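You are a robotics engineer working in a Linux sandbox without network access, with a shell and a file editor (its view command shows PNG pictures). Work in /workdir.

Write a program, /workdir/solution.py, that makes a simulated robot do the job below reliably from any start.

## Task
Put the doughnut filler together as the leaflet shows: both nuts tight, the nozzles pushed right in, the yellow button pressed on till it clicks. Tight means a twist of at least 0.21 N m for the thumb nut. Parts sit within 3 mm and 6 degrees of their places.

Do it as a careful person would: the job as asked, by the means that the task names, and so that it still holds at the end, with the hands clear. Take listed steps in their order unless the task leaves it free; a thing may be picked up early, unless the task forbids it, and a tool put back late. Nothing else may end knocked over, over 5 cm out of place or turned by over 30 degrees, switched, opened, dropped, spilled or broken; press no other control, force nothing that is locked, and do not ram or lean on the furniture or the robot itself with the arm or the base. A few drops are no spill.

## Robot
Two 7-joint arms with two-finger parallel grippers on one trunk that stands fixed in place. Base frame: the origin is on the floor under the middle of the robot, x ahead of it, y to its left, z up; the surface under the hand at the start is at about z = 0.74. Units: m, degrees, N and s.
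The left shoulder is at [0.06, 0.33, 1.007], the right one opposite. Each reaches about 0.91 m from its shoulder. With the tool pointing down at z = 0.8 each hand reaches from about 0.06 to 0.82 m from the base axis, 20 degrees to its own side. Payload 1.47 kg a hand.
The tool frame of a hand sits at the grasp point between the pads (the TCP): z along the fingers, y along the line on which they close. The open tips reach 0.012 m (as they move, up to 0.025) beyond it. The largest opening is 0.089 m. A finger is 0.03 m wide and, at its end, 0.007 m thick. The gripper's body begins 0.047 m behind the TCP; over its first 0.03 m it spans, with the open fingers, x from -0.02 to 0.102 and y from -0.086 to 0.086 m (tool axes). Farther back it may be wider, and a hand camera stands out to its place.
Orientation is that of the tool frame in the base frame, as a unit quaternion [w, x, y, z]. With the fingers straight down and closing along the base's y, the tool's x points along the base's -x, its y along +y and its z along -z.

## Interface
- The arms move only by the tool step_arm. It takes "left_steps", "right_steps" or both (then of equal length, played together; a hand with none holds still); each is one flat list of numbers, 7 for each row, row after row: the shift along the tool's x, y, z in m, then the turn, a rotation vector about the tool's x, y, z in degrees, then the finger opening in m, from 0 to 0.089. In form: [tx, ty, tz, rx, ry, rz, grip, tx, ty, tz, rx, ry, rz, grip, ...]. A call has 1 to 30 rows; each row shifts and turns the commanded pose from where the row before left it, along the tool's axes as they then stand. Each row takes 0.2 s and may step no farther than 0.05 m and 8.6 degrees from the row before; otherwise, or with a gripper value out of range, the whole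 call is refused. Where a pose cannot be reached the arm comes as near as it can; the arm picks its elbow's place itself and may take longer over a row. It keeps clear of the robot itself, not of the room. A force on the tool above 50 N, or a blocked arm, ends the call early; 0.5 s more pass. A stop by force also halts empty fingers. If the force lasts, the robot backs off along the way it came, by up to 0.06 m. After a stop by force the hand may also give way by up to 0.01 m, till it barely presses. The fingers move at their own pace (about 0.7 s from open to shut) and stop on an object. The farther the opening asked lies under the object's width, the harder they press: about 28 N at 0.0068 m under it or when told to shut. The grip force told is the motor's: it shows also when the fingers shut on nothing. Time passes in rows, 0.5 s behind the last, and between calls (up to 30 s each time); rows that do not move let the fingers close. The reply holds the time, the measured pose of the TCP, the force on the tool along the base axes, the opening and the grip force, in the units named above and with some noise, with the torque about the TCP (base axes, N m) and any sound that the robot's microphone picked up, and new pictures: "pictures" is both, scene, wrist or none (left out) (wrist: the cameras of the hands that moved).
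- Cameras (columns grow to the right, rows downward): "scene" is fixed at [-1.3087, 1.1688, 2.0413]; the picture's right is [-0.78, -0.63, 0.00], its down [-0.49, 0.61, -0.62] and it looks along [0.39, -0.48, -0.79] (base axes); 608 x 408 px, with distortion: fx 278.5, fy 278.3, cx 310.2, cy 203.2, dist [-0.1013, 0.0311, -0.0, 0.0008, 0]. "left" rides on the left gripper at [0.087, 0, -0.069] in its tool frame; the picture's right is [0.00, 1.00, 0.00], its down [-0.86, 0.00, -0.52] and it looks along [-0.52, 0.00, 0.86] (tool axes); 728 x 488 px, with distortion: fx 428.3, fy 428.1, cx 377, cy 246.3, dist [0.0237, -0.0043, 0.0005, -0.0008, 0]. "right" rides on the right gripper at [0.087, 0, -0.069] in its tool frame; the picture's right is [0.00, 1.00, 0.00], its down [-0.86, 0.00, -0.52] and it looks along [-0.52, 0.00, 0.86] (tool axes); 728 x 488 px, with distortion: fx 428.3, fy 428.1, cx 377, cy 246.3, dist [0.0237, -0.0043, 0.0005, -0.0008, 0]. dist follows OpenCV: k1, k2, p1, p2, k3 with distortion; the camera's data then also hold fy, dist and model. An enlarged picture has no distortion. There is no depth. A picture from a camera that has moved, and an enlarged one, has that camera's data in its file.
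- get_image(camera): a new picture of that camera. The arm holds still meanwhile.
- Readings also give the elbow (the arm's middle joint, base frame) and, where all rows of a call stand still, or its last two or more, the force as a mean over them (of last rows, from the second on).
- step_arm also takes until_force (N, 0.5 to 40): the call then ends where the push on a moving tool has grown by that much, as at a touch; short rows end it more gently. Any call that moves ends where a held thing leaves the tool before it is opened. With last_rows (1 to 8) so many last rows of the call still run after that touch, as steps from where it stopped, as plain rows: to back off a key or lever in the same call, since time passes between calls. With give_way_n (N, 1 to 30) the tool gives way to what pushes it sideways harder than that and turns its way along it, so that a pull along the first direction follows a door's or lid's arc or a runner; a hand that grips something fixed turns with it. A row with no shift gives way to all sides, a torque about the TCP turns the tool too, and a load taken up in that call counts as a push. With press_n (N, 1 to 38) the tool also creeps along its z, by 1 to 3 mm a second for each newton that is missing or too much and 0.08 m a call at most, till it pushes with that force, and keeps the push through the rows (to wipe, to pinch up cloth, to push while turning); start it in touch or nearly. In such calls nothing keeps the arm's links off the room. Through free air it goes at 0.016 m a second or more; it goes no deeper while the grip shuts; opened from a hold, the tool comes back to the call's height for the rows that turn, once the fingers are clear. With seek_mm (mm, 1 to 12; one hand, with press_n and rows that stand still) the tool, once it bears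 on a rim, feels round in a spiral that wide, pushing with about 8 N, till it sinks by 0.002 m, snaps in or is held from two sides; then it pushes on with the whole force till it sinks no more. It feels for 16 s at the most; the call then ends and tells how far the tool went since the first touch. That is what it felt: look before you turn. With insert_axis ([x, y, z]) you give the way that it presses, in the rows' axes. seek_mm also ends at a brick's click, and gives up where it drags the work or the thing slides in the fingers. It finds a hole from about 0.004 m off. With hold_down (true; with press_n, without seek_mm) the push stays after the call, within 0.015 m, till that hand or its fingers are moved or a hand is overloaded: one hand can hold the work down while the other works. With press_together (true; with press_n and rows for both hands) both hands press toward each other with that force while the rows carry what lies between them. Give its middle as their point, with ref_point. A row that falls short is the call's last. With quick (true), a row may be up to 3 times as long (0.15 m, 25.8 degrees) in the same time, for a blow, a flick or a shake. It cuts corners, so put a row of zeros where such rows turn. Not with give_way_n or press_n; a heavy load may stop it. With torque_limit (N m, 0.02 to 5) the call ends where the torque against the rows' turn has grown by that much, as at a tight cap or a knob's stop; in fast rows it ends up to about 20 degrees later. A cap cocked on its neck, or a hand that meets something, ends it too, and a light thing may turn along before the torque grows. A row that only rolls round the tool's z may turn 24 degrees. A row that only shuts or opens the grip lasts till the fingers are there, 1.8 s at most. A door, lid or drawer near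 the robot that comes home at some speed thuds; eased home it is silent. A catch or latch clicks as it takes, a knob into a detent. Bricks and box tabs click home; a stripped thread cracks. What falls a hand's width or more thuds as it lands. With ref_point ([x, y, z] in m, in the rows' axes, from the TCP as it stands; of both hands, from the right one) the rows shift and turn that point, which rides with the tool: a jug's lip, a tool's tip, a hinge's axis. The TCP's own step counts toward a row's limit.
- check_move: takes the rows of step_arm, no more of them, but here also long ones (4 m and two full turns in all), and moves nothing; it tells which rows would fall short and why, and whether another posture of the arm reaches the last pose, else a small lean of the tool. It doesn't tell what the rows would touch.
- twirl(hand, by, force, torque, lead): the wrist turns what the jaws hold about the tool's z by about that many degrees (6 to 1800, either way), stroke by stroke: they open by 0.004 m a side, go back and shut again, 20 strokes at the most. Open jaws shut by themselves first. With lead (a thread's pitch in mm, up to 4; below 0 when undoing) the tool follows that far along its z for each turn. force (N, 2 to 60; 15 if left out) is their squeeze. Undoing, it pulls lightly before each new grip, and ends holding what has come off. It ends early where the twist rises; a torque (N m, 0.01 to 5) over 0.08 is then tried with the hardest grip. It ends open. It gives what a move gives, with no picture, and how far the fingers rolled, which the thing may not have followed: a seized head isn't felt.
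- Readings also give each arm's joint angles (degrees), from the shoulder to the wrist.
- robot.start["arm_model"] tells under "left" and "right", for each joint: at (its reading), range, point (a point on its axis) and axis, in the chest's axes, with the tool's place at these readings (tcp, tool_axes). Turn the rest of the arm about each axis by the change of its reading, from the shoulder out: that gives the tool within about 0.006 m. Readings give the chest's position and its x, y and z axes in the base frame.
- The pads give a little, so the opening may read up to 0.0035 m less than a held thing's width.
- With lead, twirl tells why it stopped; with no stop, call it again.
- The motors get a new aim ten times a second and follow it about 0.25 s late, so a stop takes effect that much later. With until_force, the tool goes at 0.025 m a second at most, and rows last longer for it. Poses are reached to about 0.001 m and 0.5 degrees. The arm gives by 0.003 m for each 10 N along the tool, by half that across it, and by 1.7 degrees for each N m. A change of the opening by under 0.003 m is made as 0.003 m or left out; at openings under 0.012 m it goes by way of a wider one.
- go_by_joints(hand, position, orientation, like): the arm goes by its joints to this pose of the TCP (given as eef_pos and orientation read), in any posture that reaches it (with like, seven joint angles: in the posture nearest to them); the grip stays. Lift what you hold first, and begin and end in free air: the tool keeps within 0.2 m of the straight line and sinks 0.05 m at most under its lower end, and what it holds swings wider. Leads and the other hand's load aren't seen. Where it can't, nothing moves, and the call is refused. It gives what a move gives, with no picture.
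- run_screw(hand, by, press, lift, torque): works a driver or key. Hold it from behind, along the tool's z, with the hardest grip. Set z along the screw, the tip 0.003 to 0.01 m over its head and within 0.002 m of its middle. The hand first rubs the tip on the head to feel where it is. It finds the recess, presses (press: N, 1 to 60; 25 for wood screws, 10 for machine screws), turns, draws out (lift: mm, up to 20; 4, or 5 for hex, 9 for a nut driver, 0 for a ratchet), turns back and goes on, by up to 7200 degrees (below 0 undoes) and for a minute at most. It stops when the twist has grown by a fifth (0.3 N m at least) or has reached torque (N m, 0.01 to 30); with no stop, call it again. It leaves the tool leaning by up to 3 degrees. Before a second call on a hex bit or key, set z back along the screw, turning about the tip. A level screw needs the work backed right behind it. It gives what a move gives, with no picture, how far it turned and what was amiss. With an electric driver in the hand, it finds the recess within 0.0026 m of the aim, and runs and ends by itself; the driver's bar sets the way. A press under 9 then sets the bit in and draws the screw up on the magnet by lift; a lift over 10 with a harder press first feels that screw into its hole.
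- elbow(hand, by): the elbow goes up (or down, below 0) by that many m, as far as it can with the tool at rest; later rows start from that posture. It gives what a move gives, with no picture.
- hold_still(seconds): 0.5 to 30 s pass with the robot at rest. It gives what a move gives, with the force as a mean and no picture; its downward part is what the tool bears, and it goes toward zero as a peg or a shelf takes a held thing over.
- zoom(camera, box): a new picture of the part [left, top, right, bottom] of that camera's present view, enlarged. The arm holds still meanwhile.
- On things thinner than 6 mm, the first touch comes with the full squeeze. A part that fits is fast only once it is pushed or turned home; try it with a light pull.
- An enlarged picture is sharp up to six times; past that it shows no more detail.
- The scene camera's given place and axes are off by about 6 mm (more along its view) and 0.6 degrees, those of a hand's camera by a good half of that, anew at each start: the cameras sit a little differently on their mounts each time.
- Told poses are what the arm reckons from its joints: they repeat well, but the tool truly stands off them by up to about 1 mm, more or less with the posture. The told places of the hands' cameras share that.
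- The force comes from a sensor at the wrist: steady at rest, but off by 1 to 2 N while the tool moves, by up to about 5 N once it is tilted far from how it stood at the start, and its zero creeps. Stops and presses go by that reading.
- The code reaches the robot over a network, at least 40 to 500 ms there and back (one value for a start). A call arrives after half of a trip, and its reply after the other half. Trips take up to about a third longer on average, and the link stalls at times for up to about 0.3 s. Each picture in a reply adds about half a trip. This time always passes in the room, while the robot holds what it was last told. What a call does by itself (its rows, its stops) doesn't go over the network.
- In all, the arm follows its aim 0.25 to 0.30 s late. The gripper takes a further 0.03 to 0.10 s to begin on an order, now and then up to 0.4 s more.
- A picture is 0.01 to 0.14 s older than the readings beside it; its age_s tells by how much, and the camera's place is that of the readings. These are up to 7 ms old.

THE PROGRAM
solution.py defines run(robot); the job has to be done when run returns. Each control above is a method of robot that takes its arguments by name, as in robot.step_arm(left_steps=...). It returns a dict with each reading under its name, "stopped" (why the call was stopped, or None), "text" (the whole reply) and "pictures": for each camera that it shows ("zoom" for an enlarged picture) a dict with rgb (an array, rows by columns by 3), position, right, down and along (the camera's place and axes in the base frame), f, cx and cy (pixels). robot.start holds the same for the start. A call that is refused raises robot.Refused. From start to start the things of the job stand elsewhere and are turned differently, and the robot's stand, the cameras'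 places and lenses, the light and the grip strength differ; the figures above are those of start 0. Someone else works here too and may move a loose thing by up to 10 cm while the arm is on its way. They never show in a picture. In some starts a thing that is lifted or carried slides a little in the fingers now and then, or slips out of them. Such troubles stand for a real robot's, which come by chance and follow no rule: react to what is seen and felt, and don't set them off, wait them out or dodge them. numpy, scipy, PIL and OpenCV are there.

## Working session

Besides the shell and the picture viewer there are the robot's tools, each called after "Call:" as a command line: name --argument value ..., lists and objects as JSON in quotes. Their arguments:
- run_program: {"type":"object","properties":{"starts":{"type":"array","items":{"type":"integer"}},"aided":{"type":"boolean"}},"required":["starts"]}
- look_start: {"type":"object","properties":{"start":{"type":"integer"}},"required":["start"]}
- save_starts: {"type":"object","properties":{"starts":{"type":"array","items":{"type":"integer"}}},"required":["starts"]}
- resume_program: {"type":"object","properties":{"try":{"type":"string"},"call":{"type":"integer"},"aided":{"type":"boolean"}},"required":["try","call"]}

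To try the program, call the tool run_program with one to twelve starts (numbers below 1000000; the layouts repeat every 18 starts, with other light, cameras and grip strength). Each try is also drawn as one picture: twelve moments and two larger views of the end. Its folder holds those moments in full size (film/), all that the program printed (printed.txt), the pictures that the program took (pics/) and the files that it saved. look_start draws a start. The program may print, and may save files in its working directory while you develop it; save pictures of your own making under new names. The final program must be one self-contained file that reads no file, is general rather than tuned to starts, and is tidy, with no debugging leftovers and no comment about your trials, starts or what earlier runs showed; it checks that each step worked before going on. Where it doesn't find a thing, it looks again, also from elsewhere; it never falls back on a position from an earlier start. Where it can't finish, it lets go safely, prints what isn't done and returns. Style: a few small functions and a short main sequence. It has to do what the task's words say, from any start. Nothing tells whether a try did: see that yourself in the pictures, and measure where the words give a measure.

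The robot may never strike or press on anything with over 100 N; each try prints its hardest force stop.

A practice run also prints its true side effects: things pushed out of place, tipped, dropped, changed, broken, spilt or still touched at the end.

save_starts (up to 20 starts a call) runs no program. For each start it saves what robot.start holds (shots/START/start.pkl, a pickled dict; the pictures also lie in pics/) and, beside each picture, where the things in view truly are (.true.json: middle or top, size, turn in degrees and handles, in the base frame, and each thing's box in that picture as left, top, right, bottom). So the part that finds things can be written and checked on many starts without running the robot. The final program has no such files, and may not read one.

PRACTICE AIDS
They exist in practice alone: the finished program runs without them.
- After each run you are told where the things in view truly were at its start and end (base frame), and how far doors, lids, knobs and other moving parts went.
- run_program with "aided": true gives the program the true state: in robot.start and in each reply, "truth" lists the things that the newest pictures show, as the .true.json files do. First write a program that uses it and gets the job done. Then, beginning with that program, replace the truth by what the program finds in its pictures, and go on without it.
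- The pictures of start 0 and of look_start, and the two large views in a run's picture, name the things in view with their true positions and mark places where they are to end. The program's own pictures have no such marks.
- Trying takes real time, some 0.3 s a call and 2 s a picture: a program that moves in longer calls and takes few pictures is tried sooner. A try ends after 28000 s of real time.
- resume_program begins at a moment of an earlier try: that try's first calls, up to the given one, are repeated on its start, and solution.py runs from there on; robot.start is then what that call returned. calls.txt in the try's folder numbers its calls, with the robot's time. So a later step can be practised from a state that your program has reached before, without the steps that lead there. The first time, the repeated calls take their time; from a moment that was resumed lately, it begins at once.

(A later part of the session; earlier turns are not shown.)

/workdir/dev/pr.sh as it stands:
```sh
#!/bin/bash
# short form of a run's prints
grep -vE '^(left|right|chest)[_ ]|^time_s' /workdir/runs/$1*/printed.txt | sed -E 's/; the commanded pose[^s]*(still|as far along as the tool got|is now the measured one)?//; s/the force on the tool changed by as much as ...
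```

```bash
cd /workdir && grep -h "keys\|twirled" runs/018_start*/printed.txt | head -20 | cut -c1-420; ls runs/018_start25; head -c 1500 runs/018_start25/calls.txt
```

```text
[248 750s]   keys ['stopped', 'text', 'time_s', 'chest position', 'chest axes', 'fingers rolled', 'strokes', 'truth', 'pictures']
[248 750s]   twirled fingers rolled: 720.0 | strokes: 5 at [ 0.2 -0.2 -2.8] 42.1 [ 0.  -0.3 -0.1]
[250 801s]   keys ['stopped', 'text', 'time_s', 'chest position', 'chest axes', 'fingers rolled', 'strokes', 'truth', 'pictures']
[250 801s]   twirled fingers rolled: 720.0 | strokes: 5 at [ 0.   0.1 -4. ] 42.1 [ 0.1 -0.4 -0.1]
[252 852s]   keys ['stopped', 'text', 'time_s', 'chest position', 'chest axes', 'fingers rolled', 'strokes', 'truth', 'pictures']
[252 852s]   twirled fingers rolled: 720.0 | strokes: 5 at [ 0.3  0.2 -7.2] 42.1 [ 0.4 -0.2  0.4]
[254 865s]   keys ['stopped', 'text', 'time_s', 'chest position', 'chest axes', 'fingers rolled', 'strokes', 'truth', 'pictures']
[254 865s]   twirled fingers rolled: 9.0 | strokes: 2 | stopped: the twist at the wrist rose to the torque asked for at [ 0.5  0.7 -7.6] 42.1 [ 0.4 -0.3  0.1]
[267 685s]   keys ['stopped', 'text', 'time_s', 'chest position', 'chest axes', 'fingers rolled', 'strokes', 'truth', 'pictures']
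[267 685s]   twirled fingers rolled: 720.0 | strokes: 6 at [ 0.  -0.1 -1.9] 42.9 [ 0.1  0.2 -0.1]
[269 737s]   keys ['stopped', 'text', 'time_s', 'chest position', 'chest axes', 'fingers rolled', 'strokes', 'truth', 'pictures']
[269 737s]   twirled fingers rolled: 720.0 | strokes: 6 at [ 0.2 -0.2 -4.9] 42.9 [0.6 0.3 0. ]
[271 795s]   keys ['stopped', 'text', 'time_s', 'chest position', 'chest axes', 'fingers rolled', 'strokes', 'truth', 'pictures']
[271 795s]   twirled fingers rolled: 692.0 | strokes: 7 | stopped: the twist at the wrist rose to the torque asked for at [ 0.1 -0.2 -6.3] 42.6 [ 0.3  0.  -0.2]
[320 939s]   keys ['stopped', 'text', 'time_s', 'chest position', 'chest axes', 'fingers rolled', 'strokes', 'truth', 'pictures']
[320 939s]   twirled fingers rolled: 720.0 | strokes: 5 at [ 0.2  0.1 -1.8] 42.6 [0.2 0.3 0.2]
[322 990s]   keys ['stopped', 'text', 'time_s', 'chest position', 'chest axes', 'fingers rolled', 'strokes', 'truth', 'pictures']
[322 990s]   twirled fingers rolled: 720.0 | strokes: 6 at [ 0.3  0.1 -3.9] 42.6 [ 0.2 -0.5 -0.3]
[324 1049s]   keys ['stopped', 'text', 'time_s', 'chest position', 'chest axes', 'fingers rolled', 'strokes', 'truth', 'pictures']
[324 1049s]   twirled fingers rolled: 675.0 | strokes: 7 | stopped: the twist at the wrist rose to the torque asked for at [ 0.7 -0.5 -6.3] 43.7 [ 0.   0.3 -0.4]
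calls.txt
ckpt.pkl
film
film.png
finds.pkl
log.pkl
pics
printed.txt
solution.py
1 3.2 s go_by_joints
2 5.9 s go_by_joints
3 7.1 s step_arm
4 9.6 s go_by_joints
5 10.8 s step_arm
6 12.7 s go_by_joints
7 14.0 s step_arm
8 20.1 s go_by_joints
9 26.1 s go_by_joints
10 27.2 s step_arm
11 29.7 s go_by_joints
12 30.9 s step_arm
13 32.8 s go_by_joints
14 34.0 s step_arm
15 37.8 s go_by_joints
16 39.8 s step_arm
17 42.8 s go_by_joints
18 44.1 s step_arm
19 50.6 s go_by_joints
20 51.9 s step_arm
21 55.0 s go_by_joints
22 56.2 s step_arm
23 59.1 s go_by_joints
24 63.6 s go_by_joints
25 64.9 s step_arm
26 68.1 s go_by_joints
27 69.3 s step_arm
28 75.8 s go_by_joints
29 77.2 s step_arm
30 80.3 s go_by_joints
31 81.4 s step_arm
32 115.4 s go_by_joints
33 117.2 s step_arm
34 118.4 s step_arm
35 120.1 s step_arm
36 122.6 s step_arm
37 124.2 s step_arm
38 127.8 s step_arm
39 129.1 s step_arm
40 130.9 s step_arm
41 132.9 s step_arm
42 134.2 s step_arm
43 135.9 s go_by_joints
44 137.1 s step_arm
45 139.9 s go_by_joints
46 141.2 s step_arm
47 147.6 s go_by_joints
48 148.8 s step_arm
49 171.5 s go_by_joints
50 173.3 s step_arm
51 174.5 s step_arm
52 176.2 s step_arm
53 178.6 s step_arm
54 180.2 s step_arm
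55 182.6 s step_arm
56 184.8 s step_arm
57 186.3 s step_arm
58 187.8 s step_arm
59 189.2 s step_arm
60 191.0 s step_arm
61 192.7 s go_by_joints
62 193.9 s step_arm
63 196.7 s go_by_joints
64 197.9 s step_arm
65 204.3 s go_by_joints
66 205.6 s step_arm
67 209.9 s go_by_joints
68 215.7 s go_by_joints
69 217.4 s step_arm
70 218.7 s step_arm
71 220.3 s step_arm
72 222.5 s step_
```

```bash
cd /workdir && dev/pr.sh 018_start25 200 | head -230
```

```text
[0 0s] NOTWIRL False
[31 81s] left [ 1.41 -0.29  1.94 -0.21  0.14  0.23]
[31 81s] right [ 0.75 -2.08 -1.46 -0.    0.29  0.  ]
[31 81s] base [ 687.18   62.44  740.   -118.52    0.      0.  ]
[31 81s] == survey 21:21:59 cpu 18
[31 81s] pull 60.0 room 72.13315900082318 {np.float64(0.0): 5, np.float64(20.0): 2, np.float64(40.0): 1, np.float64(60.0): 0}
[34 118s] pick base left lean 12 view 14 q 0.56 moved [ 0.36 -0.01  0.   -0.01 -0.    0.  ]
[37 124s]   gripped 58.4 27.5 force [ 2.7 -1.1  0.7] off [ 0.17  0.5  -0.15  0.05  0.06  0.21]
base: the base slipped out of the fingers
[38 128s]   SETBACK [ 635.33   60.72  740.   -118.52    0.      0.  ]
[48 149s]   truth base [656.  68. 804.] -119.0 0 dist 22
[48 149s]   SEEDED base [15, 16, 17] q 0.71 [ 655.25   68.7   740.5  -119.37    0.     -0.  ] tilt 0 dc [-0.75  0.7  -0.  ] clear 0.5
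[48 149s] pull 20.0 room 40.49174107551141 {np.float64(0.0): 1, np.float64(20.0): 0}
[51 174s] pick base left lean 12 view 18 q 0.54 moved [ 0.28  0.29 -0.    0.04  0.   -0.  ]
[54 180s]   gripped 58.4 27.3 force [ 0.8 -0.2  0.4] off [ 0.07  0.15  0.08  0.06 -0.06  0.33]
[55 183s]   pulled None [17.5 -2.4  1.3] 57.5 [-6.85  8.01  3.74 -0.61  0.56  1.22]
[57 186s]   go: off by 10.7
[66 206s]   truth base [627.  73. 804.] -120.0 0 dist 4
[66 206s]   SEEDED base [19, 20, 21] q 0.70 [ 626.44   73.93  740.5  -120.18    0.     -0.  ] tilt 0 dc [-0.56  0.93 -0.  ] clear 0.5
[66 206s] == pan 21:25:24 cpu 91
[70 219s] pick pan right lean 0 view 22 q 0.64 moved [ 0.08  0.38 -0.    0.02 -0.   -0.  ]
[73 224s]   gripped 55.9 27.6 force [ 0.  -0.7  1.1] off [-0.24  0.16 -0.09 -0.14  0.24 -0.09]
[74 226s]   held view 23 q 0.58 side [-0.    0.18 -0.   -0.09  0.   -0.  ] seen [-0.42  0.13  0.53  0.11 -0.29 -0.05]
[75 228s]   lifted 55.9 force [ 0.  -0.2 -0.7]
[77 233s]   TEST DROP pan at 16/22 [582.41  12.16 882.    18.01   0.24   0.09]
pan: the pan slipped out of the fingers (test)
[78 234s]   SETBACK [582.41  12.16 882.    18.01   0.24   0.09]
[87 261s]   truth pan [572.  19. 798.] 25.0 21 dist 12
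[87 261s]   SEEDED pan [24, 25, 26] q 0.64 [575.44  17.64 789.07  25.12 -12.75 -18.67] tilt 21 dc [0.18 0.65 0.31] clear -0.9
[90 267s] pick pan left lean 23 view 27 q 0.61 moved [ 0.14  0.57  0.16 -0.04  0.01 -0.01]
[93 273s]   gripped 55.9 27.4 force [-0.2  0.1  0.8] off [ 0.14 -0.23  0.19  0.01  0.03  0.17]
[94 274s]   held view 28 q 0.52 side [-0.    0.16  0.   -0.06  0.    0.  ] seen [-0.2  -0.02  0.37  0.01  0.31 -0.03]
[95 277s]   lifted 55.9 force [-0.3 -0.1 -0.4]
[97 281s]   carried [173. 123. 105.] off 0.8 None [ 28.1  28.7  -4.8  99.3   3.   51.8 -98.3]
[98 283s]   machine view [29] q 0.75 moved [ 0.19  0.08 -0.38 -0.02]
[98 283s]   hold view 29 q 0.41 0.55 slid 1.0 [ 0.63  0.08  0.38  0.16  0.14 -0.11]
[100 286s]   machine view [29, 30] q 0.69 moved [ 0.05 -0.02 -0.09 -0.01]
[100 286s]   hold view 30 q 0.43 0.55 slid 0.7 [-0.43  0.06  0.41  0.12 -0.04 -0.18]
[102 290s]   lowered False short 0.8 off [-0.1  -1.14  0.    0.14 -0.27  0.11] [-0.9 -0.3  3.2] [0.19, -0.16, 0.06] 
[105 294s]   machine view [31] q 0.65 moved [ 0.07  0.17  0.06 -0.11]
[105 294s]   placed view [31] q 0.73 misfit [0.97 0.2  0.32]
[105 294s] == block 21:27:03 cpu 94
[109 303s] pick block left lean 0 view 32 q 0.75 moved [ 0.02 -0.03  0.   -0.06  0.    0.  ]
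[112 309s]   gripped 55.9 27.6 force [ 1.2 -0.4  0.3] off [ 0.35 -0.27 -0.09 -0.14  0.    0.16]
[113 310s]   held view 33 q 0.72 side [ 0.   -0.17 -0.    0.11 -0.    0.  ] seen [ 0.39 -0.06 -0.38 -0.1  -0.04 -0.01]
[114 313s]   lifted 55.9 force [-0.1 -0.2 -5.4]
[116 319s]   carried [ 94.  94. 125. 175. 175. 175. 175.] off 0.9 None [ 18.5  42.4  10.4  64.2  -7.4  73.8 -91.7]
[117 320s]   machine view [34] q 0.65 moved [ 0.26 -0.17 -0.15 -0.12]
[117 320s]   hold view 34 q 0.35 0.61 slid 0.6 [ 0.5   0.24  0.01 -0.03 -0.07 -0.01]
[119 329s]   lowered False short 0.3 off [ 0.   -1.17  0.   -0.08 -0.14  0.05] [ 0.3  0.8 -3.5] [0.04, 0.0, 0.04] 
[122 333s]   machine view [35] q 0.61 moved [-0.37  0.1   0.47  0.24]
[122 333s]   placed view [35] q 0.86 misfit [1.18 0.07 0.2 ]
[122 333s] == valve 21:27:50 cpu 95
[127 350s] pick valve right lean 15 view 36 q 0.80 moved [ 0.49  0.22  0.   -0.    0.    0.  ]
[130 356s]   gripped 12.0 24.9 force [ 0.3 -0.2 -0.2] off [-0.16  0.37  0.38 -0.07 -0.06 -0.05]
[131 357s]   held view 37 q 0.20 side [ 0.    0.22  0.    0.03  0.   -0.  ] seen [-0.31  0.07 -0.43 -0.02  1.16 -0.04]
[132 359s]   lifted 12.0 force [ 0.  -0.4 -0.1]
[134 366s]   carried [106. 106. 106. 106. 106. 162. 187. 162. 169.] off 0.8 None [30.4 50.7  6.7 56.1 -7.5 58.3  7.2]
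[135 367s]   machine view [38] q 0.65 moved [ 0.21  0.6  -0.73 -0.04]
[135 367s]   host q 0.76 moved [0.1  0.07 0.   0.06]
[135 367s]   hold view 38 q 0.28 0.35 slid 0.5 [ 0.28 -0.13  0.46  0.04 -0.59  0.1 ]
[137 372s]   lowered False short 0.3 off [ 0.35 -0.09  0.09  0.11  0.24 -0.07] [-1.1 -0.6  3.7] [-0.05, 0.06, 0.0] 
[140 377s]   machine view [39] q 0.66 moved [-0.28 -0.2  -0.17 -0.06]
[140 377s]   placed view [39] q 0.76 misfit [0.97 2.34 1.75]
[147 394s]   machine view [39, 40, 41, 42] q 0.72 moved [0.13 0.03 0.29 0.04]
[147 394s]   placed view [39, 40, 41, 42] q 0.72 misfit [0.65 0.28 0.5 ]
[147 394s] == sleeve 21:29:05 cpu 100
[150 402s] pick sleeve right lean 0 view 43 q 0.72 moved [ 0.23  0.53 -0.   -0.    0.    0.  ]
[153 408s]   gripped 24.400000000000002 22.0 force [-0.1 -0.1  0.4] off [-0.07  0.12 -0.61 -0.16  0.11  0.04]
[154 410s]   held view 44 q 0.55 side [ 0.    0.18  0.   -0.01 -0.   -0.  ] seen [-0.27  0.    0.37 -0.   -0.31 -0.03]
[155 412s]   lifted 24.400000000000002 force [ 0.1 -0.3  0.1]
[158 424s]   carried [104. 104. 104. 104. 104. 104. 104. 104. 104. 104. 141. 159. 184. 184. 184.] off 0.9 None [ 48.1  51.7 -35.4  53.8  27.2  81.3 125.2]
[159 425s]   machine view [45] q 0.68 moved [-0.27 -0.55 -0.29  0.07]
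[159 425s]   host q 0.84 moved [-0.04  0.02 -0.   -0.07]
[159 425s]   hold view 45 q 0.32 0.60 slid 0.6 [ 0.01  0.25 -0.54 -0.   -0.19  0.1 ]
[161 428s]   machine view [45, 46] q 0.64 moved [ 0.15  0.06 -0.11  0.01]
[161 428s]   host q 0.78 moved [-0.01  0.01 -0.   -0.02]
[161 428s]   hold view 46 q 0.46 0.55 slid 0.7 [ 0.58  0.19 -0.36  0.   -0.16  0.06]
[163 432s]   lowered True short 14.5 off [-0.76 -0.95 -0.    0.17 -0.22  0.19] [-0.2 -0.2  0.5] [0.01, -0.04, 0.01] 
[164 439s]   sought True short 0.8 off [ 1.76 -1.22  0.    0.24 -0.71 -0.45] [-1.1  0.1  1.4] [0.05, -0.04, 0.01] 
[167 444s]   machine view [47] q 0.65 moved [0.3  0.29 0.43 0.04]
[167 444s]   placed view [47] q 0.68 misfit [1.14 0.65 0.54]
[167 444s] == gasket 21:30:35 cpu 102
[172 461s] pick gasket left lean 0 view 48 q 0.78 moved [ 0.58  0.15  0.   -0.04 -0.   -0.  ]
[175 467s]   gripped 52.0 20.5 force [ 0.2 -1.   1.7] off [ 0.33  0.66 -0.19 -0.12 -0.   -0.  ]
[176 469s]   held view 49 q 0.74 side [ 0.    0.64 -0.   -0.33 -0.    0.  ] seen [ 0.53  0.08 -0.73  0.11  0.03 -0.02]
[177 471s]   lifted 52.0 force [ 0.1 -0.5  0.1]
[179 477s]   carried [ 82.  82.  88. 111. 138. 163. 161.] off 0.7 None [17.5 42.7 11.7 66.  -8.4 72.  88.7]
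[180 478s]   machine view [50] q 0.68 moved [ 0.16 -0.11  0.11 -0.11]
[180 478s]   hold view 50 q 0.57 0.70 slid 0.5 [ 0.17  0.08  0.23 -0.06 -0.14 -0.02]
[182 484s]   lowered True short 12.6 off [-0.25  0.59  0.    0.06  0.04 -0.16] [ 0.  -0.1  1.4] [-0.02, 0.05, 0.0] 
[183 496s]   sought True short 5.8 off [ 1.7  -0.44 -0.    0.92 -2.44 -1.78] [ 0.5 -0.4  0.5] [0.11, -0.03, 0.06] 
[184 500s]   waggled False short 0.8 off [ 1.35 -0.24 -0.    0.92 -2.29 -1.74] [-0.9  0.1  4.2] [0.08, 0.04, 0.27] 
[186 503s]   go: off by 2.8
[188 506s]   machine view [51] q 0.56 moved [-0.06  0.01  0.17 -0.02]
[188 506s]   placed view [51] q 0.84 misfit [0.67 0.52 0.51]
[188 506s] == plate 21:32:35 cpu 103
[192 516s] pick plate left lean 0 view 52 q 0.64 moved [-0.36 -0.13  0.   -0.05  0.    0.  ]
[195 523s]   gripped 55.9 28.1 force [-0.4  0.4  0.4] off [-0.07 -0.06 -0.59 -0.29  0.16 -0.  ]
[196 524s]   held view 53 q 0.68 side [ 0.    0.1  -0.   -0.34 -0.    0.  ] seen [ 0.83 -0.05 -0.67 -0.1  -0.09  0.03]
[197 526s]   lifted 55.9 force [ 0.  -0.3 -1.6]
[199 532s]   carried [ 82.  82. 140. 162. 163. 163. 168.] off 0.4 None [ 17.1  43.2  12.5  65.2  -9.   72.7 -91. ]
[200 533s]   machine view [54] q 0.70 moved [-0.04 -0.21 -0.36 -0.11]
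[200 533s]   hold view 54 q 0.57 0.61 slid 0.4 [ 0.27  0.08 -0.05 -0.04 -0.05 -0.07]
[202 538s]   lowered True short 8.4 off [-0.06 -0.73 -0.    0.08 -0.02 -0.21] [ 0.3 -0.1 -1.5] [0.01, 0.06, 0.0] 
[203 543s]   sought True short -0.2 off [-0.72 -0.46 -0.    0.14 -0.06 -0.06] [ 0.8 -0.3 -0.3] [-0.03, 0.1, 0.06] 
[206 547s]   machine view [55] q 0.55 moved [-0.29 -0.44 -0.25 -0.  ]
[206 547s]   placed view [55] q 0.72 misfit [1.   1.45 0.46]
[206 547s] == nut 1 21:33:42 cpu 104
[210 556s] pick nut 1 left lean 15 view 56 q 0.74 moved [-0.22 -0.11 -0.   -0.01  0.   -0.  ]
[213 562s]   gripped 28.1 21.9 force [-0.4  0.   0.9] off [ 0.36 -0.31 -0.05  0.05 -0.18 -0.23]
[214 564s]   held view 57 q 0.28 side [-0.   -0.4  -0.   -0.31 -0.    0.  ] seen [ 0.02 -0.02 -0.62  0.02  0.5   0.01]
[215 566s]   lifted 28.1 force [-0.2 -0.4  0.4]
[217 570s]   TEST DROP nut 1 at 11/18 [672.34  10.32 870.19 -70.84   0.02  -0.16]
nut 1: the nut 1 slipped out of the fingers (test)
[218 571s]   SETBACK [672.34  10.32 870.19 -70.84   0.02  -0.16]
[226 591s]   truth nut 1 [773. -50. 755.] -170.0 180 dist 117
[226 591s]   SEEDED nut 1 [58, 59, 60] q 0.70 [ 772.36  -48.83  769.87 -170.99    0.57  179.99] tilt 180 dc [-0.49  1.19 -0.13] clear -0.2
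nut 1: no hand can bring the nut 1 to its place
[226 591s]   SETBACK [ 772.36  -48.83  769.87 -170.99    0.57  179.99]
[234 643s]   truth nut 1 [773. -50. 755.] -170.0 180 dist 1
[234 643s]   SEEDED nut 1 [61, 62, 63] q 0.73 [ 772.78  -49.43  769.84 -170.03    0.23 -179.64] tilt 180 dc [-0.14  0.49 -0.16] clear -0.3
nut 1: no hand can bring the nut 1 to its place
[234 643s]   SETBACK [ 772.78  -49.43  769.84 -170.03    0.23 -179.64]
[234 643s] GAVE UP the nut 1 could not be dealt with
[234 643s] == nut 2 21:36:38 cpu 168
[237 679s] pick nut 2 right lean 0 view 64 q 0.50 moved [ 0.57  0.02 -0.   -0.3  -0.    0.  ]
[240 685s]   gripped 28.1 21.5 force [ 0.4 -0.2  0.1] off [ 0.5  -0.2  -0.25  0.15  0.02  0.11]
[241 686s]   held view 65 q 0.28 side [-0.   -0.36 -0.   -0.01 -0.    0.  ] seen [-0.75  0.04  0.62 -0.01 -0.37  0.  ]
[242 688s]   lifted 28.1 force [ 0.   0.1 -0.2]
[244 695s]   carried [104. 104. 104. 104. 116. 170. 184. 197.] off 1.5 None [ 38.6  37.6 -14.   70.1   8.8  73.3 115.2]
[245 696s]   machine view [66] q 0.61 moved [0.06 0.57 0.1  0.2 ]
[245 696s]   hold view 66 q 0.30 0.43 slid 0.9 [ 0.69  0.29 -0.55 -0.03 -0.07 -0.03]
[247 700s]   lowered True short 0.5 off [ 0.07 -0.21  0.   -0.19 -0.1  -0.03] [ 0.6 -0.5  0.3] [0.05, 0.06, 0.0] 
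[248 750s]   keys ['stopped', 'text', 'time_s', 'chest position', 'chest axes', 'fingers rolled', 'strokes', 'truth', 'pictures']
[248 750s]   twirled fingers rolled: 720.0 | strokes: 5 at [ 0.2 -0.2 -2.8] 42.1 [ 0.  -0.3 -0.1]
[250 801s]   keys ['stopped', 'text', 'time_s', 'chest position', 'chest axes', 'fingers rolled', 'strokes', 'truth', 'pictures']
[250 801s]   twirled fingers rolled: 720.0 | strokes: 5 at [ 0.   0.1 -4. ] 42.1 [ 0.1 -0.4 -0.1]
[252 852s]   keys ['stopped', 'text', 'time_s', 'chest position', 'chest axes', 'fingers rolled', 'strokes', 'truth', 'pictures']
[252 852s]   twirled fingers rolled: 720.0 | strokes: 5 at [ 0.3  0.2 -7.2] 42.1 [ 0.4 -0.2  0.4]
[254 865s]   keys ['stopped', 'text', 'time_s', 'chest position', 'chest axes', 'fingers rolled', 'strokes', 'truth', 'pictures']
[254 865s]   twirled fingers rolled: 9.0 | strokes: 2 | stopped: the twist at the wrist rose to the torque asked for at [ 0.5  0.7 -7.6] 42.1 [ 0.4 -0.3  0.1]
[256 868s]   machine view [67] q 0.52 moved [ 0.1  -0.07 -0.01  0.05]
[256 868s]   placed view [67] q 0.66 misfit [ 0.38 -0.15  0.52]
[256 868s] == nozzle 1 21:45:26 cpu 169
[261 891s] pick nozzle 1 left lean 25 view 68 q 0.60 moved [-0.    0.83  0.18  0.    0.    0.28]
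[264 896s]   gripped 16.299999999999997 22.7 force [-0.1 -0.2  1.3] off [ 0.33  0.27  0.25 -0.2   0.07 -0.16]
[265 897s]   held view 69 q 0.46 side [ 0.    0.31 -0.   -0.12  0.   -0.  ] seen [ 0.13  0.01 -0.2   0.01  0.98 -0.  ]
[266 900s]   lifted 16.299999999999997 force [-0.3  0.1  0.7]
[268 902s]   TEST DROP nozzle 1 at 2/21 [ 840.22  342.2   814.88  116.26   87.13 -148.56]
nozzle 1: the nozzle 1 slipped out of the fingers (test)
[269 904s]   SETBACK [ 840.22  342.2   814.88  116.26   87.13 -148.56]
[279 925s]   truth nozzle 1 [827. 321. 771.] -66.0 41 dist 26
[279 925s]   SEEDED nozzle 1 [70, 71, 72] q 0.32 [867.62 340.38 771.66  12.46  88.5  167.43] tilt 41 dc [-0.6   0.13 -0.51] clear 0.1
[279 925s] relay to [812.76 364.46 771.5   90.    80.   -90.  ]
[281 960s]   go: off by 2.6
[283 962s] pick nozzle 1 left lean 19 view 73 q 0.50 moved [ 0.    0.74  0.07  0.02 -0.    0.82]
[285 966s]   met stopped in row 6 (left hand): FORCEs on the row's line, as far along as the tool got [ -0.27  -0.35 -14.76  -0.23  -0.21   0.14]
nozzle 1: the fingers met something on the way to the nozzle 1
[285 966s]   SETBACK [867.87 339.68 771.66  11.64  88.5  167.43]
[288 972s]   go: off by 2.4
[296 991s]   truth nozzle 1 [829. 321. 771.] -66.0 41 dist 3
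[296 991s]   SEEDED nozzle 1 [74, 75, 76] q 0.29 [869.78 338.51 770.51 166.86  89.85 -34.51] tilt 41 dc [-1.59  0.93 -0.39] clear 0.1
[296 991s] relay to [812.76 364.46 771.5   90.    80.   -90.  ]
[299 1028s] pick nozzle 1 left lean 18 view 77 q 0.50 moved [ 0.   -0.99 -0.23  0.01 -0.   -2.55]
[301 1032s]   met stopped in row 6 (left hand): FORCEs on the row's line, as far along as the tool got [  0.06   0.23 -14.96   0.08  -0.02  -0.12]
nozzle 1: the fingers met something on the way to the nozzle 1
[301 1032s]   SETBACK [869.64 339.51 770.51 169.41  89.85 -34.51]
[304 1038s] GAVE UP the nozzle 1 could not be dealt with
[304 1038s] == nozzle 2 21:50:19 cpu 234
[307 1047s] pick nozzle 2 left lean 25 view 78 q 0.57 moved [-0.    4.22 -0.02 -0.    0.   -0.09]
[310 1054s]   gripped 16.299999999999997 23.7 force [0.  0.4 1.4] off [ 0.04  0.56 -0.06  0.05 -0.06  0.01]
[311 1055s]   held view 79 q 0.45 side [-0.    0.5  -0.   -0.05  0.   -0.  ] seen [ 0.23 -0.01 -0.47 -0.    0.49  0.  ]
[312 1057s]   lifted 16.299999999999997 force [0.4 0.1 0.7]
[314 1065s]   carried [ 89.  90.  90.  90.  89.  90. 143. 148. 149.] off 0.9 None [  4.9  25.5  26.1  98.9 -12.6  58.8   5.1]
[315 1066s]   machine view [80] q 0.50 moved [ 0.32 -0.17  0.3  -0.23]
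[315 1066s]   host q nan moved [ 0.  0.  0. -0.]
[315 1066s]   hold view 80 q 0.17 0.49 slid 0.6 [-0.03  0.48  0.15  0.02 -0.16 -0.15]
[317 1069s]   machine view [80, 81] q 0.45 moved [0.09 0.15 0.27 0.05]
[317 1069s]   host q nan moved [ 0.  0. -0.  0.]
[317 1069s]   hold view 81 q 0.34 0.44 slid 0.5 [-0.04  0.22  0.14  0.08 -0.22 -0.07]
[319 1075s]   lowered True short 0.1 off [0.   0.01 0.62 0.16 0.17 0.02] [-0.5  0.9 -0.6] [0.05, 0.07, 0.04] 
[320 1078s]   pushed 13  [ 0.78 -0.12  0.79] [-11.2   6.6   4.2]
[322 1082s]   go: off by 5.1
[324 1085s]   machine view [82] q 0.32 moved [ 0.26 -0.59  0.02 -0.25]
[324 1085s]   placed view [82] q 0.41 misfit [ 2.6  -0.5   3.17]
[331 1103s]   machine view [82, 83, 84, 85] q 0.46 moved [-0.62  0.35 -0.5   0.27]
[331 1103s]   placed view [82, 83, 84, 85] q 0.58 misfit [1.57 0.29 2.26]
[331 1103s] == plunger 21:51:46 cpu 241
[335 1116s] pick plunger right lean 0 view 86 q 0.73 moved [ 0.41  0.43 -0.   -0.    0.    0.  ]
[338 1122s]   gripped 15.2 21.4 force [ 0.7 -0.3  0. ] off [-0.25 -0.01 -1.02  0.19  0.1   0.05]
[339 1123s]   held view 87 q 0.44 side [-0.    0.33 -0.    0.11 -0.    0.  ] seen [-1.13  0.03  0.59  0.   -0.18  0.16]
[340 1125s]   lifted 15.2 force [ 0.1 -0.6 -0.7]
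[342 1131s]   carried [146. 150. 150. 150. 193. 243. 243.] off 0.7 None [ 33.5  49.1  -6.7  42.3   5.1  88.7 -15.4]
[343 1133s]   machine view [88] q 0.47 moved [-0.29 -0.2  -0.52 -0.1 ]
[343 1133s]   host q 0.82 moved [-0.73  0.5   0.    0.  ]
[343 1133s]   hold view 88 q 0.23 0.51 slid 0.9 [ 0.23 -0.54 -0.22  0.01 -0.6  -0.02]
[345 1136s]   machine view [88, 89] q 0.50 moved [-0.08  0.38  0.13  0.07]
[345 1136s]   host q 0.80 moved [-0.25  0.21  0.    0.  ]
[345 1136s]   hold view 89 q 0.44 0.56 slid 0.8 [ 0.37 -0.28 -0.43  0.   -0.65 -0.07]
[347 1143s]   lowered False short 0.6 off [ 0.51  0.24  0.    0.04  0.15 -0.03] [-0.4 -0.8  2.6] [0.01, 0.07, 0.0] 
[350 1147s]   machine view [90] q 0.49 moved [-0.15  0.11  0.1  -0.01]
[350 1147s]   placed view [90] q 0.68 misfit [ 0.36 -0.02  0.16]
[350 1147s] == button 21:52:41 cpu 244
[354 1156s] pick button right lean 15 view 91 q 0.37 moved [ 0.34  0.18 -0.   -0.    0.   -0.  ]
[357 1162s]   gripped 37.5 22.0 force [ 0.2 -0.6 -0.6] off [ 0.38 -0.5  -0.41 -0.17 -0.21 -0.  ]
[358 1163s]   held view 92 q 0.42 side [-0.   -1.32  0.    0.53  0.    0.  ] seen [-1.96  0.67  2.87 -0.03 -2.49 -0.19]
[359 1166s]   lifted 37.5 force [ 0.3 -0.4 -0.8]
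[361 1169s]   TEST DROP button at 5/16 [ 679.98 -130.15  802.99  -83.84    0.13   -0.09]
button: the button slipped out of the fingers (test)
[362 1170s]   SETBACK [ 679.98 -130.15  802.99  -83.84    0.13   -0.09]
[372 1192s]   truth button [ 681. -131.  776.] -78.0 0 dist 1
[372 1192s]   SEEDED button [93, 94, 95] q 0.47 [ 680.26 -130.11  762.      0.01    0.     -0.  ] tilt 0 dc [-0.74  0.89 -0.  ] clear -0.0
[375 1200s] pick button right lean 15 view 96 q 0.36 moved [ 0.81 -0.09 -0.   -0.   -0.   -0.  ]
[378 1206s]   gripped 37.5 22.4 force [ 0.3 -0.6 -0.1] off [ 0.29 -0.07 -0.02 -0.16 -0.05  0.02]
[379 1207s]   held view 97 q 0.46 side [ 0.   -0.5   0.   -0.19  0.   -0.  ] seen [-2.41  0.27  2.62 -0.02 -2.54 -0.09]
[380 1209s]   lifted 37.5 force [ 0.1 -0.9 -0.9]
[382 1214s]   carried [ 97. 154. 198. 230. 239.] off 0.5 None [25.3 28.9  7.5 80.7 -4.7 55.6  3.9]
[383 1215s]   machine view [98] q 0.57 moved [ 0.19 -0.15 -0.29 -0.04]
[383 1215s]   host q 0.80 moved [-0.13 -0.08 -0.    0.  ]
[383 1215s]   hold view 98 q 0.39 0.40 slid 0.6 [-0.35  0.08  0.35  0.06 -0.05  0.19]
[385 1219s]   lowered False short -0.3 off [ 0.28 -0.17  0.07  0.01  0.2   0.14] [ 0.3 -0.6  0.9] [0.08, 0.01, 0.01] 
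[392 1238s]   touched stopped in row 13 (left hand): FORCE; the commanded  [-0.88 -0.06  0.04 -0.17 -0.03  0.19] [ 0.4 -0.6  1.5]
[393 1241s]   pressed 20  [-1.69 -2.48  0.93 -0.18 -0.82  1.23] [-0.9  0.1 20.3] []
[394 1244s]   pressed 30 heard: snap [-1.11 -4.1   1.33 -0.08 -0.81  1.71] [-1.6 -0.1 30.4] ['heard']
[395 1245s]   go: off by 11.3
button: the left hand did not arrive (out of reach)
[396 1246s]   SETBACK [640.18  18.06 912.31  14.62  -0.15   0.18]
[397 1248s]   go: off by 4.9
[405 1270s]   truth button [641.  17. 925.] -64.0 0 dist 1
```

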